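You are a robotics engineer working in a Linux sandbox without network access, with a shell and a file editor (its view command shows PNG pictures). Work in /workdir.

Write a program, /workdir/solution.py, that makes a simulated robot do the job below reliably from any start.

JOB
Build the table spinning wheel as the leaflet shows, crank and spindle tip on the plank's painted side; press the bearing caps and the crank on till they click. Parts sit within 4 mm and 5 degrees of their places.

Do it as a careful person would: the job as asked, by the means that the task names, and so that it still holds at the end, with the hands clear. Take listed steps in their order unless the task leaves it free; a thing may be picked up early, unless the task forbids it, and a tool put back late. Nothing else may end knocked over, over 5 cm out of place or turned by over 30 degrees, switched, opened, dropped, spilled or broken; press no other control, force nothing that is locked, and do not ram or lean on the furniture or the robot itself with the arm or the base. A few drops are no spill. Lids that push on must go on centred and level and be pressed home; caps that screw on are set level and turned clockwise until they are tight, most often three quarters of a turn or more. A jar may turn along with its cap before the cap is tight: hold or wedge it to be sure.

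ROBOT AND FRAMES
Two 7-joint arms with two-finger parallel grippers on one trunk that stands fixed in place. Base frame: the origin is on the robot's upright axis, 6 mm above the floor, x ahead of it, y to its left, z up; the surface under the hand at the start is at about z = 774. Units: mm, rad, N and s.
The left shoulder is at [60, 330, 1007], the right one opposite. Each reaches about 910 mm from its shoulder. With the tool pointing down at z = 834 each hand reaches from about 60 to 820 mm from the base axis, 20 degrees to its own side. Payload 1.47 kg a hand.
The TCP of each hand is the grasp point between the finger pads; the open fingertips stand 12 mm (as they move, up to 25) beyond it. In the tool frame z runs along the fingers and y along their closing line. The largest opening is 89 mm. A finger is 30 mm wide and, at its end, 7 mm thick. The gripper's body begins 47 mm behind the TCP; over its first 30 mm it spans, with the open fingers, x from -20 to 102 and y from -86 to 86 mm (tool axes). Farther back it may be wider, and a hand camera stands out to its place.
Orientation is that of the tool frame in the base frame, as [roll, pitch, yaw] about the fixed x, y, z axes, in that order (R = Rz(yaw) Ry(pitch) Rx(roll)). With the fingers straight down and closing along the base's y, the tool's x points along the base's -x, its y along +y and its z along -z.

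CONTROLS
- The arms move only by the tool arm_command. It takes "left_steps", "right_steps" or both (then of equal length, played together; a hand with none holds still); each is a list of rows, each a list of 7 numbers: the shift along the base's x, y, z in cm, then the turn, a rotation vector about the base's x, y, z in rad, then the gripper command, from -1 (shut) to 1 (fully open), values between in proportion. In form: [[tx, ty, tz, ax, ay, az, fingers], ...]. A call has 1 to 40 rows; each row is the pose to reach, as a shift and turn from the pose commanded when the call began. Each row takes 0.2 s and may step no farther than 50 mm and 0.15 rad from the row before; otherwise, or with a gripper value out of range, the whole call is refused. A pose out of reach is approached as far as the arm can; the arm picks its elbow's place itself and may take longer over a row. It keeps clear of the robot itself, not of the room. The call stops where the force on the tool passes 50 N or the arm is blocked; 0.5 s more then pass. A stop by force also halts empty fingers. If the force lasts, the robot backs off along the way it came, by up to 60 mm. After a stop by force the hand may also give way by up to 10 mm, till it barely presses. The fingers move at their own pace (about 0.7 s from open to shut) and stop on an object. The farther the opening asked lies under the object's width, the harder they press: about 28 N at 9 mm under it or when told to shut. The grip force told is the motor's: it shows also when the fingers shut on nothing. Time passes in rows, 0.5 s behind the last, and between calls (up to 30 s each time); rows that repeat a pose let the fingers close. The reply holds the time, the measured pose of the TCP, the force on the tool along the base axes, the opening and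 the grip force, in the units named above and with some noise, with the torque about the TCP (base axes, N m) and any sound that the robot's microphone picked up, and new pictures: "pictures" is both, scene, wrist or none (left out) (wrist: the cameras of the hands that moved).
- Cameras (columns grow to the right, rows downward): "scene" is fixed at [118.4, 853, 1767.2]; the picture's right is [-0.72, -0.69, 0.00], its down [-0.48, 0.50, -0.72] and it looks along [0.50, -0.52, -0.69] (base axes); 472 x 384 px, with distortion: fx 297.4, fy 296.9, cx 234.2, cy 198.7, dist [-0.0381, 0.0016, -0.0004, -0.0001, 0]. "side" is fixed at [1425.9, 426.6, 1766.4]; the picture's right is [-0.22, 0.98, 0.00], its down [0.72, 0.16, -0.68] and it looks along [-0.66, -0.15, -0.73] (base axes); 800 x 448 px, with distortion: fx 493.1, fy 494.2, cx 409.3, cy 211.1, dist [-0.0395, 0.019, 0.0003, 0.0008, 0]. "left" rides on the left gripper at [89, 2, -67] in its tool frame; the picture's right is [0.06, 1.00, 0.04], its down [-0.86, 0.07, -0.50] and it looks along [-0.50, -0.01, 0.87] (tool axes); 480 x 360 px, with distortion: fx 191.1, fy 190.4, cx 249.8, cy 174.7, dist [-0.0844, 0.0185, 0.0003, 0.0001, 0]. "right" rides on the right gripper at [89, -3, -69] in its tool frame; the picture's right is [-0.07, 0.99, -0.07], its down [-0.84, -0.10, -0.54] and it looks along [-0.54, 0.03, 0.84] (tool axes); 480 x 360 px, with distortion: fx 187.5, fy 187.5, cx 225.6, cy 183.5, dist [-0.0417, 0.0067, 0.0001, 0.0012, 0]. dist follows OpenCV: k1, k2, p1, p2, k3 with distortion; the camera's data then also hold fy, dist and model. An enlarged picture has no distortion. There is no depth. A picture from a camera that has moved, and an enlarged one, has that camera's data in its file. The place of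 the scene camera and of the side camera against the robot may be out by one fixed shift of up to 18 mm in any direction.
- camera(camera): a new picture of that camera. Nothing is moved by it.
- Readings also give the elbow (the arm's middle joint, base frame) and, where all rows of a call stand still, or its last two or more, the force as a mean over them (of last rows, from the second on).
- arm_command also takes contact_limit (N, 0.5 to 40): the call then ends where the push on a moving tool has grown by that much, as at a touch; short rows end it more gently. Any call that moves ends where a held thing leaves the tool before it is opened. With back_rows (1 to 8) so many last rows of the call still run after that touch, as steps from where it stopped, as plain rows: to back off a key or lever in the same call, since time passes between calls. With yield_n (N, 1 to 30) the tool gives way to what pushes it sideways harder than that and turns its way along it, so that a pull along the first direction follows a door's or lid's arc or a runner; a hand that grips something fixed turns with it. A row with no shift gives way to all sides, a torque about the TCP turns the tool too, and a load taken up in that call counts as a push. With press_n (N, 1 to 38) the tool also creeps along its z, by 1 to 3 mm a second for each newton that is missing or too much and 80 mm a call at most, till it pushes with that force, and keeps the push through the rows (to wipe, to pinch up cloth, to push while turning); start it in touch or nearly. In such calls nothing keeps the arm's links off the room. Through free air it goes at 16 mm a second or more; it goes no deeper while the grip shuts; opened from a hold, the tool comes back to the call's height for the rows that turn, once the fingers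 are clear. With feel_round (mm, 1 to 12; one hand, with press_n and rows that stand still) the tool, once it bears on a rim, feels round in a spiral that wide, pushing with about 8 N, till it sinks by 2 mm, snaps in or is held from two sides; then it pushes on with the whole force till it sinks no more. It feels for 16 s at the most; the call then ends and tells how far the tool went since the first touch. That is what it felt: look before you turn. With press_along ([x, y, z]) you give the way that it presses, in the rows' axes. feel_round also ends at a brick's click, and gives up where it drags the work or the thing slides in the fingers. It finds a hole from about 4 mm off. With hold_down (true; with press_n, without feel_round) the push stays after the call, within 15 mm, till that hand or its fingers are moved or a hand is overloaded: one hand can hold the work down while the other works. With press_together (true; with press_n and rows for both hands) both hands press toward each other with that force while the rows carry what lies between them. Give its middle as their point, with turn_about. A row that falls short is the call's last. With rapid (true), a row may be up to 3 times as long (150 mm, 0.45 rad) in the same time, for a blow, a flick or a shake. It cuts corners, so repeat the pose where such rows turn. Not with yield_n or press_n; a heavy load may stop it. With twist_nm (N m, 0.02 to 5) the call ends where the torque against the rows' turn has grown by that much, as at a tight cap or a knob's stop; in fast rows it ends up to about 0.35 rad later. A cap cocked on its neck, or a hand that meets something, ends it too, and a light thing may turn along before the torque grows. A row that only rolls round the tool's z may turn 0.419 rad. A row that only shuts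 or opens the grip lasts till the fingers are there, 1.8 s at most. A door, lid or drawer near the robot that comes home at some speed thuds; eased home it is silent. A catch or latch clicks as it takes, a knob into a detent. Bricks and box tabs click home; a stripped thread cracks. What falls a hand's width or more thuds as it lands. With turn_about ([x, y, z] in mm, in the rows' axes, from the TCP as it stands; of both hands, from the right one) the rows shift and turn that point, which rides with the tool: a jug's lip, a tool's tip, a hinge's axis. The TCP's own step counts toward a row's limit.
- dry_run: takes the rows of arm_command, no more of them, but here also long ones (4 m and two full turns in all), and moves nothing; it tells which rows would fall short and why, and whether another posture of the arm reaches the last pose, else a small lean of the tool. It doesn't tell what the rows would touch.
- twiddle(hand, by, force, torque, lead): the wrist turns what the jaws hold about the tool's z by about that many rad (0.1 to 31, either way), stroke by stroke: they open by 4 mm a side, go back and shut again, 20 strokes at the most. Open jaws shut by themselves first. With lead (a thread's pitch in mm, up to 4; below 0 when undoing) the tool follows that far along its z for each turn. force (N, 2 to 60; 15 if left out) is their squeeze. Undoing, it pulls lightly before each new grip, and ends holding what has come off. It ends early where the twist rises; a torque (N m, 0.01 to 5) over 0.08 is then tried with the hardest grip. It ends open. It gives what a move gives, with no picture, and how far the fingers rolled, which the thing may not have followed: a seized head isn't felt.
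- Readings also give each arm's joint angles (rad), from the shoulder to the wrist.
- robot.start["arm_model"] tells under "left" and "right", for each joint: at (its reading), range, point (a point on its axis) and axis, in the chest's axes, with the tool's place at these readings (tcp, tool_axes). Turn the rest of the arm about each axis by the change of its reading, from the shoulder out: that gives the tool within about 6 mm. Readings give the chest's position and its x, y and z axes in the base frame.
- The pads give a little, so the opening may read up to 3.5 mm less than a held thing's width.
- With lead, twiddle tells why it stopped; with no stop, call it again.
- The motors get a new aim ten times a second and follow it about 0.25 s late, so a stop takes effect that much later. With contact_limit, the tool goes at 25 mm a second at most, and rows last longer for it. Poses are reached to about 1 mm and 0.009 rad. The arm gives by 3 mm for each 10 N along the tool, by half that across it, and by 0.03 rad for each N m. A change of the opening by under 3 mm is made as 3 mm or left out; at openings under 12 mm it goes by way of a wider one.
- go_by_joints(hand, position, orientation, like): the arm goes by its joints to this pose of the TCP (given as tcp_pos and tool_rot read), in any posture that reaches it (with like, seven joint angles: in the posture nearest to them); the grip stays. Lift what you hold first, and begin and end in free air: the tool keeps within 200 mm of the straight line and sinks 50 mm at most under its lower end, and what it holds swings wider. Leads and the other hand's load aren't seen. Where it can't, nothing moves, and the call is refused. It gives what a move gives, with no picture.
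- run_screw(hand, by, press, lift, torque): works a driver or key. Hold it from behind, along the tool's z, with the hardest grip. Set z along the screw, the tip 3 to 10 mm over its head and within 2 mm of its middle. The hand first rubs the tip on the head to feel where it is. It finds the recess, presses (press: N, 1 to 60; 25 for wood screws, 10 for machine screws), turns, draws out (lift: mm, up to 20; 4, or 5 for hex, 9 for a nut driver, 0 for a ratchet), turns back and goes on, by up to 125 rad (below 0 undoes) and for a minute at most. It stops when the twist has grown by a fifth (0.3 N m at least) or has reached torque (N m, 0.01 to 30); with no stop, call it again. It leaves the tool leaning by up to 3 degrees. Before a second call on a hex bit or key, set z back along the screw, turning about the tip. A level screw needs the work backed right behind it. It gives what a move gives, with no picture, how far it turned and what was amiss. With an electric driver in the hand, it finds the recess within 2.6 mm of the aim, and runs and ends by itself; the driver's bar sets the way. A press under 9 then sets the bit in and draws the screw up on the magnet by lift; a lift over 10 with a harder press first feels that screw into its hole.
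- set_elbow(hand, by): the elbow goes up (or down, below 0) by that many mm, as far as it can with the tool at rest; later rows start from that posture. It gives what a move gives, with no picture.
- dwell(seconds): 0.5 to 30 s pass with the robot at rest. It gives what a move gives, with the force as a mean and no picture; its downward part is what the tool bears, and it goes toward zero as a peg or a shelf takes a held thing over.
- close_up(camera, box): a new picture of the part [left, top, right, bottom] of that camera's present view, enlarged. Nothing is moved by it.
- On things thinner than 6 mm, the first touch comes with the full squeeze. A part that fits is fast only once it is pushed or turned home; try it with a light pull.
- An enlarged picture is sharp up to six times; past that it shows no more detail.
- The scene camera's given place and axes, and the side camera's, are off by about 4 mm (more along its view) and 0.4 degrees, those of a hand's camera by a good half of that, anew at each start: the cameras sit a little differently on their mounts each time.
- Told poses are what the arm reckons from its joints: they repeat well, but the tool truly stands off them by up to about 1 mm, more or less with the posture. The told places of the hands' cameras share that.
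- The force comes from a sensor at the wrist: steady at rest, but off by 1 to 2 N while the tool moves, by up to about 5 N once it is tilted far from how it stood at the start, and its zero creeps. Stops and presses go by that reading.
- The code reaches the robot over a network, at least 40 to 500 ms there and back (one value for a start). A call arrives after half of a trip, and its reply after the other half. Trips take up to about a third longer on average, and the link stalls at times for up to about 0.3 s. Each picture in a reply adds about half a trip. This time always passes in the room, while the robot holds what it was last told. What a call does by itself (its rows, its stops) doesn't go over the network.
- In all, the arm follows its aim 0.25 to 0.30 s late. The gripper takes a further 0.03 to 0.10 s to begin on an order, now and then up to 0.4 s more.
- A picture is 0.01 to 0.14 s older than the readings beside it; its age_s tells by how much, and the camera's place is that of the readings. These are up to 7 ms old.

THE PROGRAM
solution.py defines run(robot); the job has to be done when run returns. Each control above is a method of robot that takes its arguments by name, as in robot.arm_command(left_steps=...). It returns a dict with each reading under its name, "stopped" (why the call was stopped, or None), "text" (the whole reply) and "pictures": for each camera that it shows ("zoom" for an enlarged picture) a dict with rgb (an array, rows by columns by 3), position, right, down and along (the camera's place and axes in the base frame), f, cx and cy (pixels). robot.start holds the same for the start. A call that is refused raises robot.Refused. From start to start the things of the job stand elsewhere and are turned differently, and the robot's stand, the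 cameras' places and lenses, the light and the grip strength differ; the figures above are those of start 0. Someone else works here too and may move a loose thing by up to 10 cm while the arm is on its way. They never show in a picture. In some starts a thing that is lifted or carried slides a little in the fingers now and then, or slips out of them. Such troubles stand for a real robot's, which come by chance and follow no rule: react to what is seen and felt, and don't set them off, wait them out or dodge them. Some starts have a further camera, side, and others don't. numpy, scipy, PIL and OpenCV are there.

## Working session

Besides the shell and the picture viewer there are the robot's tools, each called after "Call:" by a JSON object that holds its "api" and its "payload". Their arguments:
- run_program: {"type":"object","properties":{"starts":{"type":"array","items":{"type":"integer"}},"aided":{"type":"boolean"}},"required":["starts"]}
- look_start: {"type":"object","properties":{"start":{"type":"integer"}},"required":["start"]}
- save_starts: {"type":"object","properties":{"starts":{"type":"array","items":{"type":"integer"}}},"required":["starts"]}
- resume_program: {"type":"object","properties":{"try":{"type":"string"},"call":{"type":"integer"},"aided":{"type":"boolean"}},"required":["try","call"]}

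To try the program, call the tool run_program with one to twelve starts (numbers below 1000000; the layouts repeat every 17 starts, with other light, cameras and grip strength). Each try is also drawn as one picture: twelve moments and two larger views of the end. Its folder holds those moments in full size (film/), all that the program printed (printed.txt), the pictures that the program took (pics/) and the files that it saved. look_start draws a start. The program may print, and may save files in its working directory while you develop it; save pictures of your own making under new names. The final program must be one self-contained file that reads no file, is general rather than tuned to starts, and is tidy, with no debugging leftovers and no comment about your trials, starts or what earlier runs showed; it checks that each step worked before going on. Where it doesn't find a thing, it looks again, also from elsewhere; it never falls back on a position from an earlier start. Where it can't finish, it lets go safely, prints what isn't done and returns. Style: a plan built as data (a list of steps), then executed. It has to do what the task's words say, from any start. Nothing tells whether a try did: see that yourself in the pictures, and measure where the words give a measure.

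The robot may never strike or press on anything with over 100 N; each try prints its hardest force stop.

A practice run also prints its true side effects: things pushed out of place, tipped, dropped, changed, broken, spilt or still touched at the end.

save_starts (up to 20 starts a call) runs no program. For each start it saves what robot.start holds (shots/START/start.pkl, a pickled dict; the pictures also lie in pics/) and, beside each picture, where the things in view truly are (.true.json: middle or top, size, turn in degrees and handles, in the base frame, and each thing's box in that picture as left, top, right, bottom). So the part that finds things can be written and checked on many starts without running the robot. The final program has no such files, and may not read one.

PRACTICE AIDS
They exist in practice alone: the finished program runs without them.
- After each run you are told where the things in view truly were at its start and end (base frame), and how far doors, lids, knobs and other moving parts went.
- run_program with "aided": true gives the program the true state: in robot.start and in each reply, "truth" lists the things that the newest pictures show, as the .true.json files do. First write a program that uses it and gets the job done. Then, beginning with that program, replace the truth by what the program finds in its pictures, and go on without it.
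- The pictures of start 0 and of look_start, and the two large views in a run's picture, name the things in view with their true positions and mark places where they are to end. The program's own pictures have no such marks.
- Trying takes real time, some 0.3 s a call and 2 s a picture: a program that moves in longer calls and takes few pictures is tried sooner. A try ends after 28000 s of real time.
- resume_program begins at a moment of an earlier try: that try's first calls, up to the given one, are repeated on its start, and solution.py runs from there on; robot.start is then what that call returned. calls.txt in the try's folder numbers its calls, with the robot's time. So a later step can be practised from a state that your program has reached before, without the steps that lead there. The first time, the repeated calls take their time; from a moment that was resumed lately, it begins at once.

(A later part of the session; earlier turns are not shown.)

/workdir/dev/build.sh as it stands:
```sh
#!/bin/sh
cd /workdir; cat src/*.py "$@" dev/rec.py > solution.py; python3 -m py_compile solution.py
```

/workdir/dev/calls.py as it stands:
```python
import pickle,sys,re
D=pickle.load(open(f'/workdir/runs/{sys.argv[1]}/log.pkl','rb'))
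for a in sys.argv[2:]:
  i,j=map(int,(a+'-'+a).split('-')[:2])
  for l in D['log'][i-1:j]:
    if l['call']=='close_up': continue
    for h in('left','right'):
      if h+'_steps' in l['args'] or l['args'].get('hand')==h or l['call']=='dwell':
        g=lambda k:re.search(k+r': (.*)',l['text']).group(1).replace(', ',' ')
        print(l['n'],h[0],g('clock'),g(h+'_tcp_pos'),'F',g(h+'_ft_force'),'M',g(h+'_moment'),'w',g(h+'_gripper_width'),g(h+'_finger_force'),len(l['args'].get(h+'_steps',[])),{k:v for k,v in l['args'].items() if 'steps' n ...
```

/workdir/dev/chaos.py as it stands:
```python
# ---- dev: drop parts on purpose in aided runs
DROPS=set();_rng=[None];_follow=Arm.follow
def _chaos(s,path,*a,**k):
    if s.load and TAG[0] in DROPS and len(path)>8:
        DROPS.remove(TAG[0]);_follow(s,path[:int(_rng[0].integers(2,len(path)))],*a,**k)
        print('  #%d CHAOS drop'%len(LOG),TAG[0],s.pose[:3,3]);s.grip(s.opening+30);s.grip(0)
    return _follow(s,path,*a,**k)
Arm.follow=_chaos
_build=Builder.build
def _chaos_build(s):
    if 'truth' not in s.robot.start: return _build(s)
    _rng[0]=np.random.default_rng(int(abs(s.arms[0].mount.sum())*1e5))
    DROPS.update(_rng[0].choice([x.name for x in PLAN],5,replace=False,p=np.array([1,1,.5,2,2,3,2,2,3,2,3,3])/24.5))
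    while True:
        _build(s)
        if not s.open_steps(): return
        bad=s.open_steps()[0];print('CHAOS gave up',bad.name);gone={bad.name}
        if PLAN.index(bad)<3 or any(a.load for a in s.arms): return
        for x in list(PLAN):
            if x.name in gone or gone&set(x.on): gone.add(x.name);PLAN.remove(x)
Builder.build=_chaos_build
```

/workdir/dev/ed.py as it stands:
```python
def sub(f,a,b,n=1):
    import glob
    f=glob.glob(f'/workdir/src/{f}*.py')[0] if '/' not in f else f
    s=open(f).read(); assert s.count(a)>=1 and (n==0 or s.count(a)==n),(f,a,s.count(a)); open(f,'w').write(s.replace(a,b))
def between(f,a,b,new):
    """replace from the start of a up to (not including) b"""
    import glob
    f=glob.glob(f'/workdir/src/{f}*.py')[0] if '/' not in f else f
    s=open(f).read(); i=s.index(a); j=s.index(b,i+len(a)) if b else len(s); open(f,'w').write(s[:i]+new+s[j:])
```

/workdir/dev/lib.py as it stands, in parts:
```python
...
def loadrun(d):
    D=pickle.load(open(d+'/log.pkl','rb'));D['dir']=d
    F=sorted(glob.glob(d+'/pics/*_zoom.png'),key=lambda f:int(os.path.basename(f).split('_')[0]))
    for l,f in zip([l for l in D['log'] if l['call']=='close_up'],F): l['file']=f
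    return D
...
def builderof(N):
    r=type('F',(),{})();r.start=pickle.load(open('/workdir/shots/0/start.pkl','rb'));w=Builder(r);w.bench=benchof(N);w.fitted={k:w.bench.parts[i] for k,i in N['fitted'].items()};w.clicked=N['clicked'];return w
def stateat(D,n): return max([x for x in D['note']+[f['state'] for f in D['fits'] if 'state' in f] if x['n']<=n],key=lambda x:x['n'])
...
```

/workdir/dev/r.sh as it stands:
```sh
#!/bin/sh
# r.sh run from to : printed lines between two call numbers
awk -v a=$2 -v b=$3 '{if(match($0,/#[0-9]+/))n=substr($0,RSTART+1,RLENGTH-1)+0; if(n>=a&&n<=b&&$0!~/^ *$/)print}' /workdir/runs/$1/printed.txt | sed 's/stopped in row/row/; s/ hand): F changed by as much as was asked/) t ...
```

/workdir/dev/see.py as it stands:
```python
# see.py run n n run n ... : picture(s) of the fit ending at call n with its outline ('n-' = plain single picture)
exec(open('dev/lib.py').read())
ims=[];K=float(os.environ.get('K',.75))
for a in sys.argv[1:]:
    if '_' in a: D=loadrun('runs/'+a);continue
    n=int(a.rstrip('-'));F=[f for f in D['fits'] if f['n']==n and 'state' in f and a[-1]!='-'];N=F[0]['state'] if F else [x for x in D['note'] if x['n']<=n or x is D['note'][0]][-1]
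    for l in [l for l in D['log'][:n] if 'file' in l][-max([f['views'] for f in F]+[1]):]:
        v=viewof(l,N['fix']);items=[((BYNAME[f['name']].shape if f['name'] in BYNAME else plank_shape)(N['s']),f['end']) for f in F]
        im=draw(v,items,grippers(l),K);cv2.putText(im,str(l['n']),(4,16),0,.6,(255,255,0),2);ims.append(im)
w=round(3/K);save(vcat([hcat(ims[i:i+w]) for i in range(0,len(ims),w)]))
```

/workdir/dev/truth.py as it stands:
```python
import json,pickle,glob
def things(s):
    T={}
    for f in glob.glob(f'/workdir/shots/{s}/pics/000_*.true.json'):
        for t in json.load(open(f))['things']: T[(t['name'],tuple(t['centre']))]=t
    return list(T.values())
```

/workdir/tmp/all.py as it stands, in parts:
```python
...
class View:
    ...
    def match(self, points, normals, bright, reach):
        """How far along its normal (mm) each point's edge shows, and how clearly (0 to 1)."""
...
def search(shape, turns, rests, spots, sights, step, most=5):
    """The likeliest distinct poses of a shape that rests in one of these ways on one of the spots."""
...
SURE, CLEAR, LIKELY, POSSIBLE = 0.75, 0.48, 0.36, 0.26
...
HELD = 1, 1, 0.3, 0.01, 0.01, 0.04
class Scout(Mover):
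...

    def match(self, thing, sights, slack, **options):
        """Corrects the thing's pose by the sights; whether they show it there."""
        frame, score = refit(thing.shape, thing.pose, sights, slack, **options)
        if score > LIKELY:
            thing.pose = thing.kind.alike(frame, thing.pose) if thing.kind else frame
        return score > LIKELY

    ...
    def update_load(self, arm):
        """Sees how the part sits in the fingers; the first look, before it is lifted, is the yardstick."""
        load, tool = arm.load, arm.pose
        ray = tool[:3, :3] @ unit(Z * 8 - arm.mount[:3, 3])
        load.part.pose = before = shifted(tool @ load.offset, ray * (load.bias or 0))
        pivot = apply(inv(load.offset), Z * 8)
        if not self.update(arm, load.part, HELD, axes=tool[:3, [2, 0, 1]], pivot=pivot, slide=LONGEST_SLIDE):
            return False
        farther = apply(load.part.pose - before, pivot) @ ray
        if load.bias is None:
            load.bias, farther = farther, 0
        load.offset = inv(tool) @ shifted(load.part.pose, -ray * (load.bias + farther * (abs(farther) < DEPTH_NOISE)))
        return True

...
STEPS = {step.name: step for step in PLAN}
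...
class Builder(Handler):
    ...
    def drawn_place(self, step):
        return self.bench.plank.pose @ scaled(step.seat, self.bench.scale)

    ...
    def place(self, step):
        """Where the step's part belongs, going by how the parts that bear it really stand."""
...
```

View /workdir/tmp/a.png

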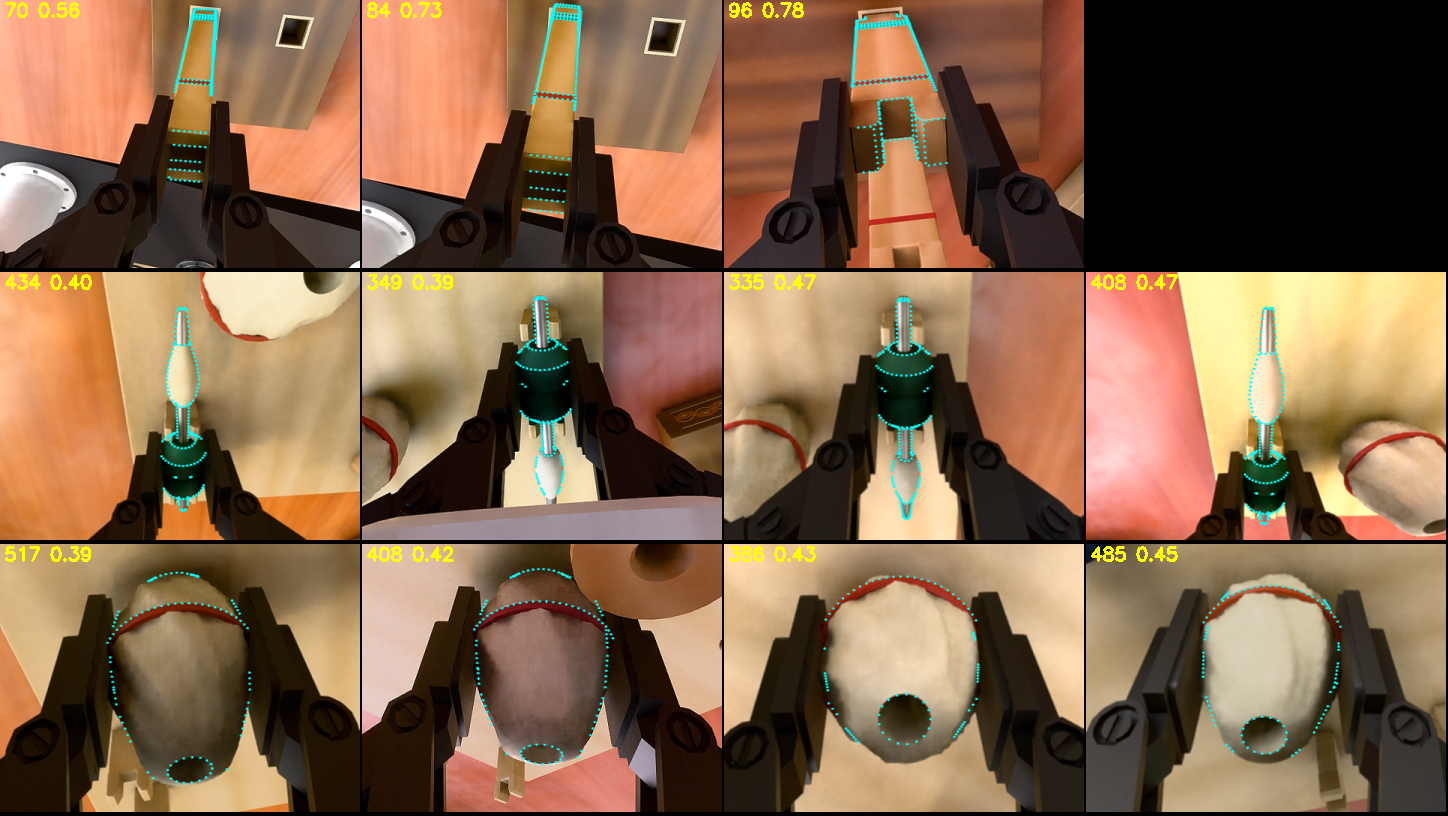

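```bash
cd /workdir && export OMP_NUM_THREADS=1 OPENBLAS_NUM_THREADS=1; cat > dev/scores.py <<'E'
import pickle,sys,collections,numpy as np
T=collections.defaultdict(list)
for r in sys.argv[1:]:
    D=pickle.load(open(r+'/log.pkl','rb'));cnt=collections.Counter(f['n'] for f in D['fits'])
    for f in D['fits']:
        if 'name' not in f: continue
        k={1:'SEAT',8:'STAND',.5:'OFFER'}[f['slack'][0]] if 'axes' not in f['k'] else 'HELD'
        if f['slack'][2]==2 or cnt[f['n']]>3: continue
        T[f['name'],k,f['views']].append((round(f['score'],2),r.split('start')[1]+':%d'%f['n']))
for k,v in sorted(T.items()):
    v.sort()
    if v[0][0]<.5: print(*k,len(v),'med %.2f'%v[len(v)//2][0],' '.join('%.2f@%s'%x for x in v[:5]))
E
python3 dev/scores.py runs/022_* runs/021_start31 runs/021_start26
```

```text
bearing cap SEAT 1 24 med 0.86 0.34@26:150 0.45@46:233 0.48@43:157 0.54@30:320 0.74@33:206
crank HELD 1 29 med 0.60 0.49@25:331 0.49@30:364 0.50@30:371 0.54@27:283 0.54@27:294
crank SEAT 1 9 med 0.55 0.46@30:375 0.48@43:261 0.49@27:303 0.51@25:352 0.55@33:255
crank STAND 1 12 med 0.57 0.46@43:223 0.49@33:230 0.51@25:324 0.52@28:270 0.52@40:222
distaff STAND 1 17 med 0.63 0.43@43:404 0.47@33:390 0.50@27:489 0.54@33:352 0.58@28:424
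short post SEAT 2 10 med 0.71 0.45@30:636 0.48@30:636 0.50@30:474 0.51@30:474 0.56@30:641
short post STAND 1 33 med 0.67 0.03@27:442 0.06@43:355 0.28@30:490 0.48@28:413 0.48@31:410
spindle HELD 1 16 med 0.52 0.39@43:349 0.41@25:434 0.46@33:335 0.47@28:408 0.49@27:436
tall post HELD 1 46 med 0.71 0.45@33:70 0.49@33:77 0.50@40:96 0.62@26:64 0.63@28:100
tall post STAND 1 66 med 0.70 0.00@46:219 0.00@46:227 0.41@26:120 0.42@30:312 0.44@43:122
wheel SEAT 2 11 med 0.56 0.44@25:320 0.50@43:221 0.51@28:294 0.54@30:344 0.55@28:267
wheel STAND 1 20 med 0.73 0.42@33:249 0.48@31:315 0.53@30:107 0.60@31:109 0.60@40:110
wool cone HELD 1 16 med 0.50 0.39@25:517 0.42@40:408 0.43@33:386 0.45@27:485 0.46@28:456
wool cone SEAT 1 8 med 0.64 0.47@27:496 0.61@31:465 0.62@25:529 0.64@28:468 0.64@30:568
wool cone STAND 1 9 med 0.52 0.01@25:476 0.50@30:549 0.51@25:510 0.51@28:451 0.52@27:478
```

```bash
cd /workdir && export OMP_NUM_THREADS=1 OPENBLAS_NUM_THREADS=1; cat > tmp/e.py <<'E'
exec(open('dev/ed.py').read())
sub('k_','''    def match(self, thing, sights, slack, **options):''','''    def match(self, thing, sights, slack, least=LIKELY, **options):''')
sub('k_','''        if score > LIKELY:
            thing.pose''','''        if score > least:
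            thing.pose''')
sub('k_','return score > LIKELY','return score > least')
sub('k_','load.part, HELD, axes','load.part, HELD, least=POSSIBLE, axes')
E
python3 tmp/e.py; cat dev/plantest.py | cut -c1-200; (time timeout 280 python3 dev/plantest.py 8) 2>&1 | tail -20 | cut -c1-400; sh dev/build.sh dev/chaos.py
```

```text
exec(open('dev/lib.py').read())
from truth import things
class Fake: pass
def lean(T): return round(np.degrees(angle(T[:3,2],-Z)))
def trial(st,b):
    r=Fake();r.start=pickle.load(open('shots/0/start.pkl','rb'));w=Builder(r);w.bench=b;o=[];t0=time.time();fail=[]
    for step in PLAN:
        x=''.join(v[:3] for v in step.name.split());cost=0;t1=time.time()
        try:
            for _ in range(4):
                p,carry,last=w.plan(step);cost=max(cost,carry.cost)
                x+=' %.1f'%carry.cost+'>'.join('%s%d(%d,%d)'%(l.arm.name[0].upper(),l.opening,lean(l.start@l.hold),lean(l.end@l.hold)) for l in carry.legs)
                if p.kind is WHEEL: x+='tip%d'%round(np.degrees(angle(p.pose[:3,2],carry.legs[0].start[:3,2])))
                leg=carry.legs[-1];p.pose=leg.end
                if last: break
            p.pose=w.place(step);w.fitted[step.name]=p
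            if step.back_at:
                B=w.plan_backing(step,leg.arm,leg.end@leg.hold);x+=' back%d/%d'%(lean(B),np.degrees(angle(B[:3,2],-w.way(step))));cost=9
            if step.press_at:
                arms=[leg.arm] if step.back_at else w.arms
                a,T=w.plan_press(step,arms,Obstacles(b,None,w.other(leg.arm).cloud(B,gripper_points(0))) if step.back_at else Obstacles(b));x+=' press%s%d/%d'%(a.name[0],lean(T),np.degrees(angle(T[:3,
        except Trouble as e:
            x+=' FAIL(%s)'%e;fail.append(x)
            if step.name not in w.fitted:
                p=w.loose(step.kind)[0];p.pose=w.place(step);w.fitted[step.name]=p
        if 'FAIL' in x or cost>2.6: o.append(x+(' %ds'%(time.time()-t1) if time.time()-t1>8 else ''))
    print(st,'%.0fs'%(time.time()-t0),' | '.join(o),flush=True)
if __name__=='__main__':
    for st in map(int,sys.argv[1:]): trial(st,truebench(things(st)))
8 34s reacap 6.1R23(15,15) pressr0/0 | frocap 3.7R47(0,0) pressr0/0 | cra 6.1L32(15,77) back6/89 pressl6/89

real	0m34.630s
user	0m33.574s
sys	0m0.308s
```

Call:
{"api": "run_program", "payload": {"starts": [34,35,36,37,39,41], "aided": true}}

```text
start 34: the program ran to its end; ended at 1951 s after 817 calls; force stops 0; side effects: none; picture: runs/023_start34/film.png
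truly, at the start (base frame, mm): spinning wheel plank middle [512.0, -12.0, 806.0], turned 30.0 degrees; tall post middle [586.0, -332.0, 847.0], turned 76.0 degrees; short post middle [640.0, 379.0, 818.0], turned 64.0 degrees; tall post middle [560.0, -427.0, 847.0], turned 75.0 degrees; short post middle [609.0, 317.0, 818.0], turned -26.0 degrees; spoked wheel middle [667.0, -406.0, 887.0], turned -105.0 degrees; green spindle middle [706.0, 182.0, 818.0], turned -116.0 degrees; distaff middle [814.0, 288.0, 860.0], turned 155.0 degrees; dressed wool cone middle [727.0, 229.0, 824.0], turned -91.0 degrees; blue yarn bobbin middle [727.0, 328.0, 818.0], turned 99.0 degrees; bearing cap middle [514.0, -300.0, 808.0], turned -10.0 degrees; bearing cap middle [483.0, -408.0, 808.0], turned -59.0 degrees; red crank middle [576.0, 254.0, 815.0], turned -49.0 degrees; wheel parts board middle [611.0, -390.0, 833.0], turned -105.0 degrees; spindle parts board middle [695.0, 269.0, 799.0], turned -116.0 degrees
truly, at the end (base frame, mm): spinning wheel plank middle [512.0, -12.0, 806.0], turned 30.0 degrees; tall post middle [422.0, -23.0, 851.0], turned -150.0 degrees; short post middle [689.0, 120.0, 780.0], turned -144.0 degrees; tall post middle [458.0, -85.0, 851.0], turned 30.0 degrees; short post middle [627.0, 84.0, 822.0], turned -150.0 degrees; spoked wheel middle [444.0, -60.0, 908.0], turned 30.0 degrees; green spindle middle [706.0, 183.0, 818.0], turned -116.0 degrees; distaff middle [539.0, 60.0, 864.0], turned 144.0 degrees; dressed wool cone middle [539.0, 60.0, 927.0], turned 149.0 degrees; blue yarn bobbin middle [588.0, -25.0, 822.0], turned 50.0 degrees; bearing cap middle [422.0, -23.0, 923.0], turned 30.0 degrees; bearing cap middle [458.0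, -85.0, 923.0], turned -149.0 degrees; red crank middle [476.0, -116.0, 888.0], turned 30.0 degrees; small green t-shirt middle [465.0, 748.0, 809.0], its own corners (two of the hem, then the upper outer ends) [[441.0, 702.0, 781.0], [452.0, 767.0, 781.0], [453.0, 835.0, 781.0], [497.0, 679.0, 781.0]], the middle of its top edge [485.0, 801.0, 802.0], 20% lying open; small wicker basket middle [460.0, 747.0, 811.0], turned -95.0 degrees; saffron mortar middle [676.0, 646.0, 808.0], turned -95.0 degrees
truly, parts that move: pepper mill crank turns from 0 (shut) to 360 (open) degrees: 0 at the start, 0 to 0 on the way, 0 at the end

start 35: the program ran to its end; ended at 3052 s after 1074 calls; force stops 0; side effects: none; picture: runs/023_start35/film.png
truly, at the start (base frame, mm): spinning wheel plank middle [463.0, 94.0, 817.0], turned -24.0 degrees; tall post middle [587.0, 575.0, 855.0], turned 70.0 degrees; short post middle [520.0, -165.0, 828.0], turned 110.0 degrees; tall post middle [555.0, 487.0, 855.0], turned 70.0 degrees; short post middle [541.0, -227.0, 828.0], turned 110.0 degrees; spoked wheel middle [658.0, 499.0, 894.0], turned -110.0 degrees; green spindle middle [697.0, -250.0, 828.0], turned -70.0 degrees; distaff middle [697.0, -107.0, 868.0], turned 127.0 degrees; dressed wool cone middle [652.0, -204.0, 834.0], turned -103.0 degrees; blue yarn bobbin middle [605.0, -123.0, 828.0], turned 163.0 degrees; bearing cap middle [515.0, 579.0, 819.0], turned 69.0 degrees; bearing cap middle [485.0, 499.0, 819.0], turned 57.0 degrees; red crank middle [571.0, -273.0, 826.0], turned 135.0 degrees; spindle parts board middle [631.0, -200.0, 810.0], turned -70.0 degrees
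truly, at the end (base frame, mm): spinning wheel plank middle [463.0, 94.0, 817.0], turned -24.0 degrees; tall post middle [376.0, 94.0, 859.0], turned 156.0 degrees; short post middle [600.0, 60.0, 832.0], turned -24.0 degrees; tall post middle [404.0, 157.0, 859.0], turned 156.0 degrees; short post middle [581.0, 16.0, 832.0], turned 156.0 degrees; spoked wheel middle [387.0, 120.0, 913.0], turned -24.0 degrees; green spindle middle [583.0, 20.0, 860.0], turned 157.0 degrees; distaff middle [533.0, 114.0, 872.0], turned -121.0 degrees; dressed wool cone middle [532.0, 114.0, 932.0], turned -7.0 degrees; blue yarn bobbin middle [495.0, 29.0, 832.0], turned 48.0 degrees; bearing cap middle [376.0, 93.0, 928.0], turned 156.0 degrees; bearing cap middle [404.0, 157.0, 928.0], turned 157.0 degrees; red crank middle [363.0, 64.0, 895.0], turned -24.0 degrees; wheel parts board middle [605.0, 520.0, 842.0], turned -111.0 degrees; saffron mortar middle [587.0, 815.0, 820.0], turned -90.0 degrees; small green t-shirt middle [368.0, 896.0, 821.0], its own corners (two of the hem, then the upper outer ends) [[348.0, 848.0, 794.0], [353.0, 914.0, 793.0], [347.0, 982.0, 794.0], [405.0, 831.0, 794.0]], the middle of its top edge [383.0, 951.0, 814.0], 20% lying open
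truly, parts that move: pepper mill crank turns from 0 (shut) to 360 (open) degrees: 0 at the start, 0 to 0 on the way, 0 at the end

start 36: the program ran to its end; ended at 5943 s after 2551 calls; force stops 0; side effects: none; picture: runs/023_start36/film.png
truly, at the start (base frame, mm): spinning wheel plank middle [461.0, -7.0, 819.0], turned -2.0 degrees; tall post middle [607.0, -401.0, 858.0], turned -89.0 degrees; short post middle [704.0, 276.0, 830.0], turned -82.0 degrees; tall post middle [603.0, -306.0, 858.0], turned 90.0 degrees; short post middle [695.0, 342.0, 830.0], turned 8.0 degrees; spoked wheel middle [510.0, -358.0, 897.0], turned 92.0 degrees; green spindle middle [543.0, 397.0, 830.0], turned 98.0 degrees; distaff middle [515.0, 253.0, 871.0], turned 30.0 degrees; dressed wool cone middle [538.0, 309.0, 836.0], turned -93.0 degrees; blue yarn bobbin middle [639.0, 263.0, 831.0], turned -25.0 degrees; bearing cap middle [659.0, -398.0, 820.0], turned -81.0 degrees; bearing cap middle [673.0, -282.0, 820.0], turned -84.0 degrees; red crank middle [654.0, 405.0, 828.0], turned 7.0 degrees; small green t-shirt middle [351.0, 737.0, 822.0], its own corners (two of the hem, then the upper outer ends) [[329.0, 689.0, 795.0], [337.0, 755.0, 795.0], [333.0, 823.0, 795.0], [386.0, 670.0, 795.0]], the middle of its top edge [367.0, 791.0, 815.0], 20% lying open; small wicker basket middle [345.0, 735.0, 825.0], turned -92.0 degrees; saffron mortar middle [568.0, 648.0, 822.0], turned -92.0 degrees
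truly, at the end (base frame, mm): spinning wheel plank middle [461.0, -7.0, 819.0], turned -2.0 degrees; tall post middle [379.0, -38.0, 862.0], turned -2.0 degrees; short post middle [694.0, 188.0, 793.0], turned -37.0 degrees; tall post middle [382.0, 32.0, 862.0], turned 178.0 degrees; short post middle [605.0, 12.0, 834.0], turned -2.0 degrees; spoked wheel middle [380.0, -9.0, 917.0], turned -2.0 degrees; green spindle middle [544.0, 395.0, 830.0], turned 99.0 degrees; distaff middle [516.0, 252.0, 871.0], turned 30.0 degrees; dressed wool cone middle [539.0, 308.0, 836.0], turned -93.0 degrees; blue yarn bobbin middle [640.0, 263.0, 831.0], turned -25.0 degrees; bearing cap middle [379.0, -38.0, 932.0], turned 178.0 degrees; bearing cap middle [382.0, 32.0, 932.0], turned 178.0 degrees; red crank middle [378.0, -72.0, 898.0], turned -2.0 degrees; saffron mortar middle [568.0, 648.0, 822.0], turned -92.0 degrees; small green t-shirt middle [351.0, 737.0, 822.0], its own corners (two of the hem, then the upper outer ends) [[329.0, 689.0, 795.0], [337.0, 755.0, 795.0], [333.0, 823.0, 795.0], [386.0, 670.0, 795.0]], the middle of its top edge [367.0, 791.0, 815.0], 20% lying open; small wicker basket middle [345.0, 735.0, 825.0], turned -92.0 degrees
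truly, parts that move: pepper mill crank turns from 0 (shut) to 360 (open) degrees: 0 at the start, 0 to 0 on the way, 0 at the end; pepper mill drawer slides from 0 (shut) to 70 (open) mm: -0 at the start, -0 to -0 on the way, -0 at the end

start 37: the program ran to its end; ended at 1912 s after 739 calls; force stops 0; side effects: none; picture: runs/023_start37/film.png
truly, at the start (base frame, mm): spinning wheel plank middle [542.0, 63.0, 820.0], turned 123.0 degrees; tall post middle [715.0, 442.0, 860.0], turned 75.0 degrees; short post middle [570.0, -214.0, 831.0], turned 87.0 degrees; tall post middle [689.0, 347.0, 860.0], turned 75.0 degrees; short post middle [572.0, -282.0, 831.0], turned 97.0 degrees; spoked wheel middle [796.0, 369.0, 901.0], turned -105.0 degrees; green spindle middle [721.0, -358.0, 832.0], turned -89.0 degrees; distaff middle [768.0, -214.0, 874.0], turned -126.0 degrees; dressed wool cone middle [688.0, -263.0, 838.0], turned -18.0 degrees; blue yarn bobbin middle [640.0, -196.0, 832.0], turned 43.0 degrees; bearing cap middle [636.0, 445.0, 821.0], turned -39.0 degrees; bearing cap middle [636.0, 365.0, 821.0], turned -58.0 degrees; red crank middle [603.0, -348.0, 829.0], turned -13.0 degrees
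truly, at the end (base frame, mm): spinning wheel plank middle [542.0, 63.0, 820.0], turned 123.0 degrees; tall post middle [617.0, 12.0, 864.0], turned 123.0 degrees; short post middle [440.0, 174.0, 835.0], turned 123.0 degrees; tall post middle [557.0, -27.0, 864.0], turned -57.0 degrees; short post middle [483.0, 201.0, 835.0], turned 123.0 degrees; spoked wheel middle [595.0, -2.0, 921.0], turned 123.0 degrees; green spindle middle [481.0, 199.0, 865.0], turned -57.0 degrees; distaff middle [468.0, 86.0, 877.0], turned -135.0 degrees; dressed wool cone middle [468.0, 85.0, 941.0], turned -150.0 degrees; blue yarn bobbin middle [551.0, 139.0, 836.0], turned 25.0 degrees; bearing cap middle [617.0, 12.0, 937.0], turned -57.0 degrees; bearing cap middle [557.0, -27.0, 937.0], turned -57.0 degrees; red crank middle [649.0, 33.0, 902.0], turned 123.0 degrees; small green t-shirt middle [512.0, 772.0, 822.0], its own corners (two of the hem, then the upper outer ends) [[487.0, 726.0, 795.0], [499.0, 791.0, 794.0], [500.0, 859.0, 794.0], [543.0, 703.0, 794.0]], the middle of its top edge [532.0, 825.0, 815.0], 20% lying open; small wicker basket middle [506.0, 771.0, 825.0], turned -96.0 degrees; saffron mortar middle [722.0, 669.0, 821.0], turned -96.0 degrees
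truly, parts that move: pepper mill crank turns from 0 (shut) to 360 (open) degrees: 0 at the start, 0 to 0 on the way, 0 at the end

start 39: the program ran to its end; ended at 1775 s after 746 calls; force stops 0; side effects: none; picture: runs/023_start39/film.png
truly, at the start (base frame, mm): spinning wheel plank middle [525.0, 22.0, 816.0], turned -21.0 degrees; tall post middle [553.0, 473.0, 856.0], turned 99.0 degrees; short post middle [525.0, -226.0, 828.0], turned -177.0 degrees; tall post middle [568.0, 378.0, 856.0], turned 99.0 degrees; short post middle [529.0, -293.0, 827.0], turned -88.0 degrees; spoked wheel middle [655.0, 441.0, 895.0], turned -81.0 degrees; green spindle middle [676.0, -363.0, 828.0], turned -87.0 degrees; distaff middle [718.0, -220.0, 869.0], turned 151.0 degrees; dressed wool cone middle [644.0, -277.0, 834.0], turned 2.0 degrees; blue yarn bobbin middle [590.0, -244.0, 828.0], turned 111.0 degrees; bearing cap middle [485.0, 441.0, 818.0], turned 33.0 degrees; bearing cap middle [488.0, 364.0, 818.0], turned 123.0 degrees; red crank middle [524.0, -380.0, 825.0], turned -93.0 degrees; spindle parts board middle [625.0, -293.0, 809.0], turned -87.0 degrees
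truly, at the end (base frame, mm): spinning wheel plank middle [525.0, 22.0, 816.0], turned -21.0 degrees; tall post middle [436.0, 18.0, 860.0], turned -21.0 degrees; short post middle [669.0, -6.0, 831.0], turned -21.0 degrees; tall post middle [461.0, 83.0, 860.0], turned -21.0 degrees; short post middle [651.0, -53.0, 831.0], turned 159.0 degrees; spoked wheel middle [446.0, 43.0, 916.0], turned -21.0 degrees; green spindle middle [653.0, -49.0, 861.0], turned -21.0 degrees; distaff middle [596.0, 47.0, 873.0], turned -102.0 degrees; dressed wool cone middle [596.0, 47.0, 935.0], turned -47.0 degrees; blue yarn bobbin middle [562.0, -43.0, 832.0], turned 106.0 degrees; bearing cap middle [436.0, 18.0, 931.0], turned 159.0 degrees; bearing cap middle [461.0, 83.0, 931.0], turned 160.0 degrees; red crank middle [423.0, -16.0, 897.0], turned -21.0 degrees; saffron mortar middle [545.0, 701.0, 819.0], turned -87.0 degrees; small green t-shirt middle [322.0, 772.0, 819.0], its own corners (two of the hem, then the upper outer ends) [[304.0, 723.0, 792.0], [306.0, 788.0, 792.0], [297.0, 856.0, 792.0], [362.0, 708.0, 792.0]], the middle of its top edge [333.0, 827.0, 812.0], 20% lying open; brass pestle middle [652.0, 676.0, 797.0], turned 169.0 degrees
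truly, parts that move: pepper mill crank turns from 0 (shut) to 360 (open) degrees: 0 at the start, 0 to 0 on the way, 0 at the end

start 41: the program ran to its end; ended at 1178 s after 361 calls; force stops 0; side effects: sw wheel is still touched; picture: runs/023_start41/film.png
truly, at the start (base frame, mm): spinning wheel plank middle [484.0, 149.0, 807.0], turned 158.0 degrees; tall post middle [610.0, 486.0, 846.0], turned 93.0 degrees; short post middle [508.0, -141.0, 818.0], turned -98.0 degrees; tall post middle [615.0, 390.0, 846.0], turned 93.0 degrees; short post middle [502.0, -207.0, 818.0], turned 85.0 degrees; spoked wheel middle [707.0, 443.0, 885.0], turned -87.0 degrees; green spindle middle [637.0, -295.0, 818.0], turned -95.0 degrees; distaff middle [697.0, -161.0, 858.0], turned -19.0 degrees; dressed wool cone middle [629.0, -199.0, 824.0], turned -99.0 degrees; blue yarn bobbin middle [598.0, -155.0, 818.0], turned 161.0 degrees; bearing cap middle [546.0, 503.0, 808.0], turned 165.0 degrees; bearing cap middle [537.0, 397.0, 808.0], turned 85.0 degrees; red crank middle [501.0, -269.0, 815.0], turned 79.0 degrees; wheel parts board middle [650.0, 440.0, 832.0], turned -87.0 degrees
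truly, at the end (base frame, mm): spinning wheel plank middle [484.0, 149.0, 807.0], turned 158.0 degrees; tall post middle [572.0, 151.0, 849.0], turned -22.0 degrees; short post middle [508.0, -141.0, 818.0], turned -98.0 degrees; tall post middle [546.0, 88.0, 849.0], turned -22.0 degrees; short post middle [502.0, -207.0, 818.0], turned 85.0 degrees; spoked wheel middle [477.0, 645.0, 1068.0], turned 95.0 degrees; green spindle middle [637.0, -295.0, 818.0], turned -95.0 degrees; distaff middle [697.0, -161.0, 858.0], turned -19.0 degrees; dressed wool cone middle [629.0, -199.0, 824.0], turned -99.0 degrees; blue yarn bobbin middle [598.0, -155.0, 818.0], turned 161.0 degrees; bearing cap middle [546.0, 503.0, 808.0], turned 165.0 degrees; bearing cap middle [537.0, 397.0, 808.0], turned 85.0 degrees; red crank middle [501.0, -269.0, 815.0], turned 79.0 degrees; small green t-shirt middle [433.0, 876.0, 810.0], its own corners (two of the hem, then the upper outer ends) [[410.0, 829.0, 783.0], [420.0, 894.0, 782.0], [418.0, 963.0, 782.0], [466.0, 808.0, 782.0]], the middle of its top edge [452.0, 930.0, 803.0], 20% lying open; saffron mortar middle [647.0, 780.0, 809.0], turned -94.0 degrees; small wicker basket middle [428.0, 875.0, 813.0], turned -94.0 degrees
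truly, parts that move: pepper mill crank turns from 0 (shut) to 360 (open) degrees: 0 at the start, 0 to 0 on the way, 0 at the end
```

```bash
cd /workdir; cat > dev/t.sh <<'E'
#!/bin/sh
# troubles only, repeats folded
for d in "$@"; do echo "--- $d"; python3 - $d <<'P'
import sys,re
n='';out=[];seen={}
for l in open(f'/workdir/runs/{sys.argv[1]}/printed.txt'):
    m=re.search(r'#(\d+)',l)
    if m: n=m[1]
    if re.search(r'Trouble|Not done|built|FIND|SLIDE|STRAIGHTEN|CHAOS|refused|heard: [^st]|handover|Error|blocked|passed|WRONG|LEANS',l):
        t=' '.join(re.sub(r'#\d+','',l).split()).replace('Trouble: ','T:')[:110];k=re.sub(r'\[.*','',t)
        seen[k]=seen.get(k,0)+1
        if seen[k]<=2: out.append(n+' '+t)
print(' | '.join(out),{k:v for k,v in seen.items() if v>2} or '')
P
done
E
sh dev/t.sh 023_start34 023_start35 023_start36 023_start37 023_start39 023_start41
```

```text
--- 023_start34
70 CHAOS drop rear tall post [ 460.2 -95.4 1002. ] | 70 T:the tall post left the fingers | 81 FIND tall post [460.8 -96.2 946.4] | 219 CHAOS drop front cap [ 483.5 -340.1 904.7] | 220 T:the bearing cap left the fingers | 239 FIND bearing cap [ 475.5 -342. 891.4] | 261 handover lean [64, 60] open 23 | 429 CHAOS drop front short post [647. 180. 947.7] | 429 T:the short post left the fingers | 451 FIND short post [647. 180.6 917.3] | 459 T:no hand can take the short post | 479 FIND short post [690.1 120.2 780.8] | 487 T:no hand can take the short post | 572 CHAOS gave up front short post | 585 CHAOS drop distaff [ 604.7 116.4 1034.3] | 585 T:the distaff left the fingers | 608 FIND distaff [602.1 118.8 959.3] | 661 T:the fingers missed the bobbin | 690 T:the bobbin is not where it was | 710 FIND bobbin [725.7 328.2 818.7] | 729 CHAOS drop bobbin [609.1 150.1 925.4] | 729 T:the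 bobbin left the fingers | 751 FIND bobbin [609.8 150.3 900.8] | 769 handover lean [62, 0] open 43 | 814 The spinning wheel is built. {'FIND short post ': 5, 'T:no hand can take the short post': 4}
--- 023_start35
70 CHAOS drop rear tall post [ 549.2 476.5 1008.5] | 71 T:the tall post left the fingers | 82 FIND tall post [549.4 477.7 955.2] | 194 T:the rear tall post does not go in | 209 T:the rear tall post does not go in | 215 FIND tall post [549.4 477.7 955.2] | 280 T:the left arm fell short | 348 T:the rear tall post is gone from its place | 391 T:the tall post has moved | 414 handover lean [62, 0] open 25 | 477 CHAOS drop rear cap [488.7 489.1 915.8] | 479 T:the bearing cap left the fingers | 501 FIND bearing cap [482.6 493.2 902. ] | 513 T:the left hand has no free way | 588 CHAOS drop front cap [484.2 499.8 917.1] | 590 T:the bearing cap left the fingers | 600 SLIDE [-1.2 3.6 0. -0. 0. -1. ] | 608 FIND bearing cap [487.4 492.4 902. ] | 702 T:the crank left the fingers | 722 FIND crank [542.2 59.6 890. ] | 743 handover lean [54, 15] open 23 | 882 CHAOS drop spindle [ 681.9 -166.9 951.6] | 884 T:the spindle left the fingers | 907 FIND spindle [ 663.9 -177.5 945.1] | 999 CHAOS drop bobbin [ 602.7 -119. 935.8] | 1001 T:the bobbin left the fingers | 1020 FIND bobbin [ 602.8 -117.8 911.6] | 1074 The spinning wheel is built. {'FIND tall post ': 4}
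--- 023_start36
185 CHAOS drop front cap [ 476.5 -178.5 973.3] | 186 T:the bearing cap left the fingers | 205 FIND bearing cap [ 483.6 -168.9 956.2] | 312 T:the crank does not go in | 345 T:the crank is gone from its place | 363 FIND crank [378.9 -73.6 899.8] | 393 handover lean [53, 0] open 32 | 403 T:the crank was not seen in the left hand | 435 handover lean [53, 0] open 32 | 487 T:the short post is not where it was | 501 FIND short post [ 480.2 -300.7 830.1] | 598 CHAOS drop rear short post [655.4 147.8 959.4] | 599 T:the short post left the fingers | 615 FIND short post [654.3 148.3 930.3] | 615 T:the right hand has no free way | 629 T:the right hand has no free way | 769 off front cap [ 0.3 0.1 -0.6] [-3.9 -0.4 -0.5] LEANS | 769 STRAIGHTEN front cap | 808 T:no short post was found | 852 T:no short post was found | 880 off front cap [ 0.2 0.3 -1.3] [-5. -0.7 1. ] WRONG | 1020 CHAOS gave up front short post | 1782 CHAOS gave up distaff | 2545 CHAOS gave up bobbin | 2545 The spinning wheel is built. {'FIND short post ': 13, 'T:the right hand has no free way': 177, 'off front cap ': 43, 'T:no short post was found': 5}
--- 023_start37
149 CHAOS drop rear cap [642.2 368.8 916.7] | 150 T:the bearing cap left the fingers | 175 FIND bearing cap [635.7 364.7 903.2] | 292 CHAOS drop crank [ 572.2 -204. 923.1] | 292 T:the crank left the fingers | 315 FIND crank [ 582.8 -220.3 912.8] | 349 handover lean [45, 0] open 33 | 465 CHAOS drop spindle [ 626.2 -132.3 1005.7] | 466 T:the spindle left the fingers | 492 FIND spindle [ 625.1 -154.9 999.2] | 563 CHAOS drop wool cone [ 491. 49.6 1029.9] | 564 T:the wool cone left the fingers | 590 FIND wool cone [ 491.3 50. 1025.2] | 663 CHAOS drop bobbin [ 557.8 105.1 1036. ] | 664 T:the bobbin left the fingers | 686 FIND bobbin [ 558.3 105.2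 1012.3] | 736 The spinning wheel is built. 
--- 023_start39
96 CHAOS drop front tall post [ 518.2 345.3 1009. ] | 96 T:the tall post left the fingers | 112 FIND tall post [516.8 349.1 955.2] | 221 CHAOS drop front cap [459.8 205.2 965.5] | 222 T:the bearing cap left the fingers | 241 FIND bearing cap [459.6 214.2 951.7] | 398 CHAOS drop rear short post [ 571.2 -156.9 955.7] | 399 T:the short post left the fingers | 415 FIND short post [ 571.2 -155.9 926.3] | 434 handover lean [55, 15] open 31 | 491 CHAOS drop spindle [ 673.2 -147.6 938.9] | 492 T:the spindle left the fingers | 517 FIND spindle [ 657.7 -163. 926. ] | 584 CHAOS drop wool cone [ 630.4 -194.6 927.8] | 585 T:the wool cone left the fingers | 611 FIND wool cone [ 632.6 -195.4 923.4] | 642 T:the wool cone is not where it was | 667 FIND wool cone [ 592.1 -319.2 825.9] | 743 The spinning wheel is built. 
--- 023_start41
116 CHAOS drop wheel [ 659.5 334.5 1080.4] | 117 T:the wheel left the fingers | 136 FIND wheel [654.5 338.6 997.8] | 159 T:the rear tall post is not seen in its place | 174 T:the wheel does not go in | 188 T:the rear tall post is gone from its place | 192 T:the front tall post is gone from its place | 192 FIND tall post [571.1 152.3 850.4] | 245 FIND tall post [571.1 152.3 850.4] | 305 T:there is no room to set the wheel down | 308 T:there is no room to set the wheel down | 350 CHAOS gave up rear tall post | 361 Not done: rear tall post, front tall post, wheel, rear cap, front cap, crank, rear short post, front short pos {'T:there is no room to set the wheel down': 19}
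```

```bash
cd /workdir && export OMP_NUM_THREADS=1 OPENBLAS_NUM_THREADS=1; sh dev/r.sh 023_start41 116 193 | grep -v slab; rm -f tmp/a.png; python3 dev/see.py 023_start41 142- 144- 147 152 157 158 174 188-
```

```text
 #116 CHAOS drop wheel [ 659.5 334.5 1080.4]
 #117 heard: thud [0.1, 0.0, 0.1]
Trouble: the wheel left the fingers
== #118 review
 #132 see tall post 0.66 d[-0.5 0.6 -0.8] r[-0.1 -0.6 -0.2] err [-0.3 0.6 1.2]
 #132 see tall post 0.72 d[-0.7 0.2 -0.5] r[-0.1 -0.6 -0.1] err [-0.9 0.3 1.4]
 #136 see wheel 0.08 d[ 0.1 -0.3 -0.5] r[-0.3 0.1 -0.6] err [-195.6 -144.2 78.3]
 #136 FIND wheel [654.5 338.6 997.8]
 #140 best [756.3 272.3 826.5] [-0. 0.4 0.9] 0.66 err [-0.7 1.3 -0.5]
 #144 best [755.7 269.6 826.7] [0. 0.4 0.9] 0.74 err [-0.3 1.6 -0.3]
== #144 t=339 wheel
 pick left lean [21, 45] open 45
 #146 see wheel 0.61 d[-0.5 -1.9 -0. ] r[-0. -0. -0.2] err [-0.8 -0.3 0.7]
 #153 see HELD wheel 0.61 d[-0.9 0.1 1.1] r[-0. 0.3 -0.1] err [ 0.2 -0.3 -0. ]
 #157 see HELD wheel 0.61 d[-0.4 0.3 -0.4] r[ 0. -0.3 -0.3] err [ 0.6 -0.1 -0.1]
 #158 see tall post 0.16 d[-3. 0.7 0. ] r[-0. -0. 1.] err [-0.3 0.6 1.2]
 #159 see tall post 0.13 d[-2. -3.1 0. ] r[ 0. -0. -0.6] err [-0.9 0.3 1.4]
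Trouble: the rear tall post is not seen in its place
== #159 review
 #165 see HELD wheel 0.62 d[ 0.2 -0.1 0.3] r[ 0.1 -0.1 -0. ] err [ 0.4 -0.1 -0.6]
 #166 see tall post 0.15 d[-3. -0.4 0. ] r[-0. -0. 1.2] err [-0.3 0.6 1.2]
 #167 see tall post 0.04 d[-0.5 0.2 0. ] r[-0. -0. -0.7] err [-0.9 0.3 1.4]
 #171 row 4 (left) touch [-0.1, 0.0, 0.5]
 #173 the left tool went since the first touch: [-2.0, 1.6, -0.1] [0.0, 0.2, 6.3]
 #173 short 17.9 w 9.5
 #174 see HELD wheel 0.61 d[0. 0. 0.] r[-0. 0.9 -0. ] err [ 0.7 0.3 -0.7]
Trouble: the wheel does not go in
== #174 review
 #184 see tall post 0.01 d[-0. 0. -0.] r[-0. 0. 0.] err [-0.3 0.6 1.2]
 #184 see tall post 0.00 d[-0. 0. -0.] r[-0. 0. 0.] err [-0.3 0.6 1.2]
 #184 see tall post 0.01 d[ 0. -0. -0.] r[0. 0. 0.1] err [-0.3 0.6 1.2]
 #188 see tall post 0.01 d[-0.1 -0. -0. ] r[-0. -0. 0.] err [-0.3 0.6 1.2]
 #188 see tall post 0.02 d[-0.1 -0. -0. ] r[-0. -0. 0.] err [-0.3 0.6 1.2]
 #188 see tall post 0.01 d[-0. 0. -0.] r[-0. -0. -0.] err [-0.3 0.6 1.2]
Trouble: the rear tall post is gone from its place
 #188 see tall post 0.02 d[ 0.1 -0.1 0. ] r[ 0.2 0.2 -0.4] err [-0.9 1.3 1.4]
 #188 see tall post 0.02 d[ 0. -0.1 0. ] r[ 0.1 -0. -0. ] err [-0.9 1.3 1.4]
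 #188 see tall post 0.02 d[ 0.1 -0. 0. ] r[ 0.1 0.1 -0.1] err [-0.9 1.3 1.4]
 #192 see tall post 0.03 d[-0.4 -0.1 0. ] r[ 0. 0. -0.2] err [-0.9 1.3 1.4]
 #192 see tall post 0.04 d[-0.4 -0.1 0. ] r[ 0. 0. -0.2] err [-0.9 1.3 1.4]
 #192 see tall post 0.01 d[-0. 0. 0.] r[0. 0. 0.] err [-0.9 1.3 1.4]
Trouble: the front tall post is gone from its place
 #192 FIND tall post [571.1 152.3 850.4]
```

View /workdir/tmp/a.png

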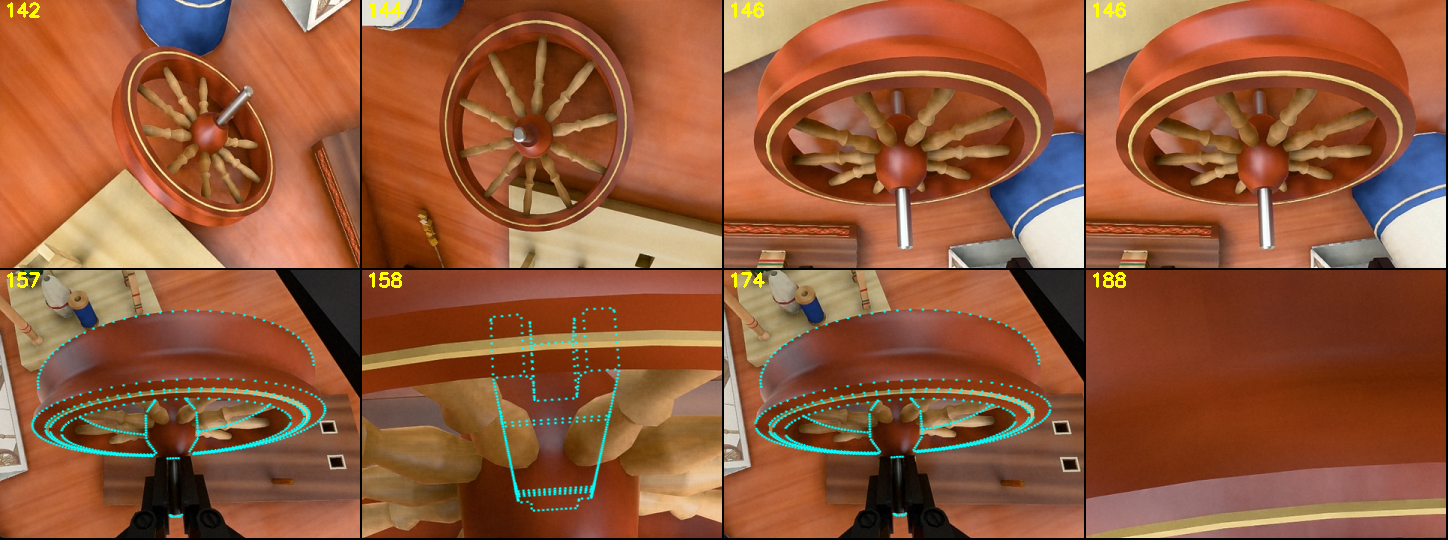

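```bash
cd /workdir && export OMP_NUM_THREADS=1 OPENBLAS_NUM_THREADS=1; python3 dev/calls.py 023_start41 170-173 | cut -c1-130; cat > tmp/t1.py <<'E'
exec(open('dev/lib.py').read())
D=loadrun('runs/023_start41')
for n in (165,174):
    for t in D['log'][n-1]['truth']:
        if t['name'] in('spoked wheel','tall post'): print(n,t['name'],t['centre'],t['yaw'],t['size'])
    f=[f for f in D['fits'] if f['n']==n][0];print('est',f['end'][:3,3],f['end'][:3,2],np.degrees(np.arctan2(f['end'][0,2],-f['end'][1,2])))
w=builderof(stateat(D,165));print(w.place(STEPS['wheel'])[:3,3],w.drawn_place(STEPS['wheel'])[:3,3],w.bench.scale)
E
python3 tmp/t1.py; sh dev/r.sh 023_start36 596 632 | grep -v slab | head -24; sh dev/r.sh 023_start34 451 460;  rm -f tmp/a.png; python3 dev/see.py 023_start34 453- 455- 457- 459-
```

```text
170 l 385.8 [576.8 167.7 939.9] F [-0.4 0.0 -1.6] M [0.07 -0.03 0.11] w 9.5 27.6 3 
171 l 387.2 [577.6 167.5 937.6] F [-0.1 0.0 0.5] M [0.05 0.0 0.11] w 9.5 28.2 10 {'contact_limit': 5.0}
172 l 390.9 [578.2 168.4 937.5] F [-0.3 0.7 6.8] M [-0.05 0.1 0.1] w 9.5 28.2 15 {'press_n': 9, 'press_along': [2.1656373633855195
173 l 407.9 [576.2 169.8 937.4] F [0.0 0.2 6.3] M [-0.08 0.04 0.1] w 9.5 27.9 15 {'press_n': 9, 'press_along': [2.1656373633855195
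165 tall post [572.0, 152.0, 849.0] -21.0 [29.0, 15.0, 131.0]
165 tall post [546.0, 88.0, 849.0] -22.0 [29.0, 15.0, 131.0]
165 spoked wheel [561.0, 128.0, 931.0] -21.0 [168.0, 168.0, 109.0]
est [558.47 120.38 930.36] [0.36 0.93 0.  ] 158.89110243395936
174 tall post [571.0, 151.0, 850.0] -21.0 [29.0, 15.0, 131.0]
174 tall post [546.0, 88.0, 849.0] -22.0 [29.0, 15.0, 131.0]
174 spoked wheel [561.0, 129.0, 923.0] -19.0 [168.0, 168.0, 109.0]
est [558.94 121.76 922.5 ] [ 0.34  0.94 -0.02] 160.04479188824251
[558.45 120.25 905.34] [559.16 120.05 905.34] 0.9494007662148876
 #598 CHAOS drop rear short post [655.4 147.8 959.4]
 #599 heard: thud [-0.3, -0.7, 0.9]
Trouble: the short post left the fingers
== #600 review
 #615 see tall post 0.37 d[-0.4 0.2 0.1] r[0.1 0. 0.2] err [-0.4 -0. 1.3]
 #615 see tall post 0.40 d[ 0.2 -0.3 0.5] r[-0.7 -0.5 -1.4] err [-0.3 0. 0.4]
 #615 see wheel 0.55 d[-0.4 0.1 -0.1] r[-0.1 0. -0. ] err [ 0. -1. -0.5]
 #615 see bearing cap 0.63 d[-0.3 0.2 -0.2] r[ 0. -0. -0.1] err [-0.4 0.3 0.7]
 #615 see bearing cap 0.63 d[-0.3 0.2 -0.2] r[-0.3 -0.2 -0.1] err [-0.3 0.1 1.2]
 #615 see crank 0.46 d[-0.3 0.4 -0.1] r[ 0.6 0.1 -0.1] err [-0.3 -0.5 0.5]
 #615 FIND short post [654.3 148.3 930.3]
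Trouble: the right hand has no free way
== #615 review
 #629 see tall post 0.39 d[-0. -0. -0.1] r[-0. 0.1 -0.2] err [-0.4 -0.1 1.2]
 #629 see tall post 0.45 d[-0.1 -0. 0.4] r[-0. -0.1 0.2] err [-0.4 -0. 0.8]
 #629 see wheel 0.63 d[0.1 0.6 0.3] r[ 0.4 -0. 0.2] err [ 0.1 -0.4 -0.2]
 #629 see bearing cap 0.66 d[ 0.1 0. -0.2] r[-0.1 0.2 -0.2] err [-0.3 0.3 0.5]
 #629 see bearing cap 0.66 d[-0. 0.1 0.2] r[-0.5 0. 0.2] err [-0.3 0.2 1.3]
 #629 see crank 0.49 d[ 0. 0. -0.1] r[-0.4 0.3 0.5] err [-0.2 -0.5 0.4]
 #629 FIND short post [654.3 148.3 930.3]
Trouble: the right hand has no free way
== #629 review
 #451 see short post 0.68 d[ 0.4 -0.1 -0.2] r[-0.7 -0.2 0.2] err [1.1 0.4 0.3]
 #451 FIND short post [647. 180.6 917.3]
 #455 best [689.9 120.6 780. ] [ 0. -1. -0.] 0.65 err [ 0.9 0.6 -0. ]
 #459 best [690.1 120.2 780.4] [ 0. -1. -0.] 0.64 err [1.1 0.2 0.4]
== #459 t=1000 front short post
Trouble: no hand can take the short post
== #459 review
```

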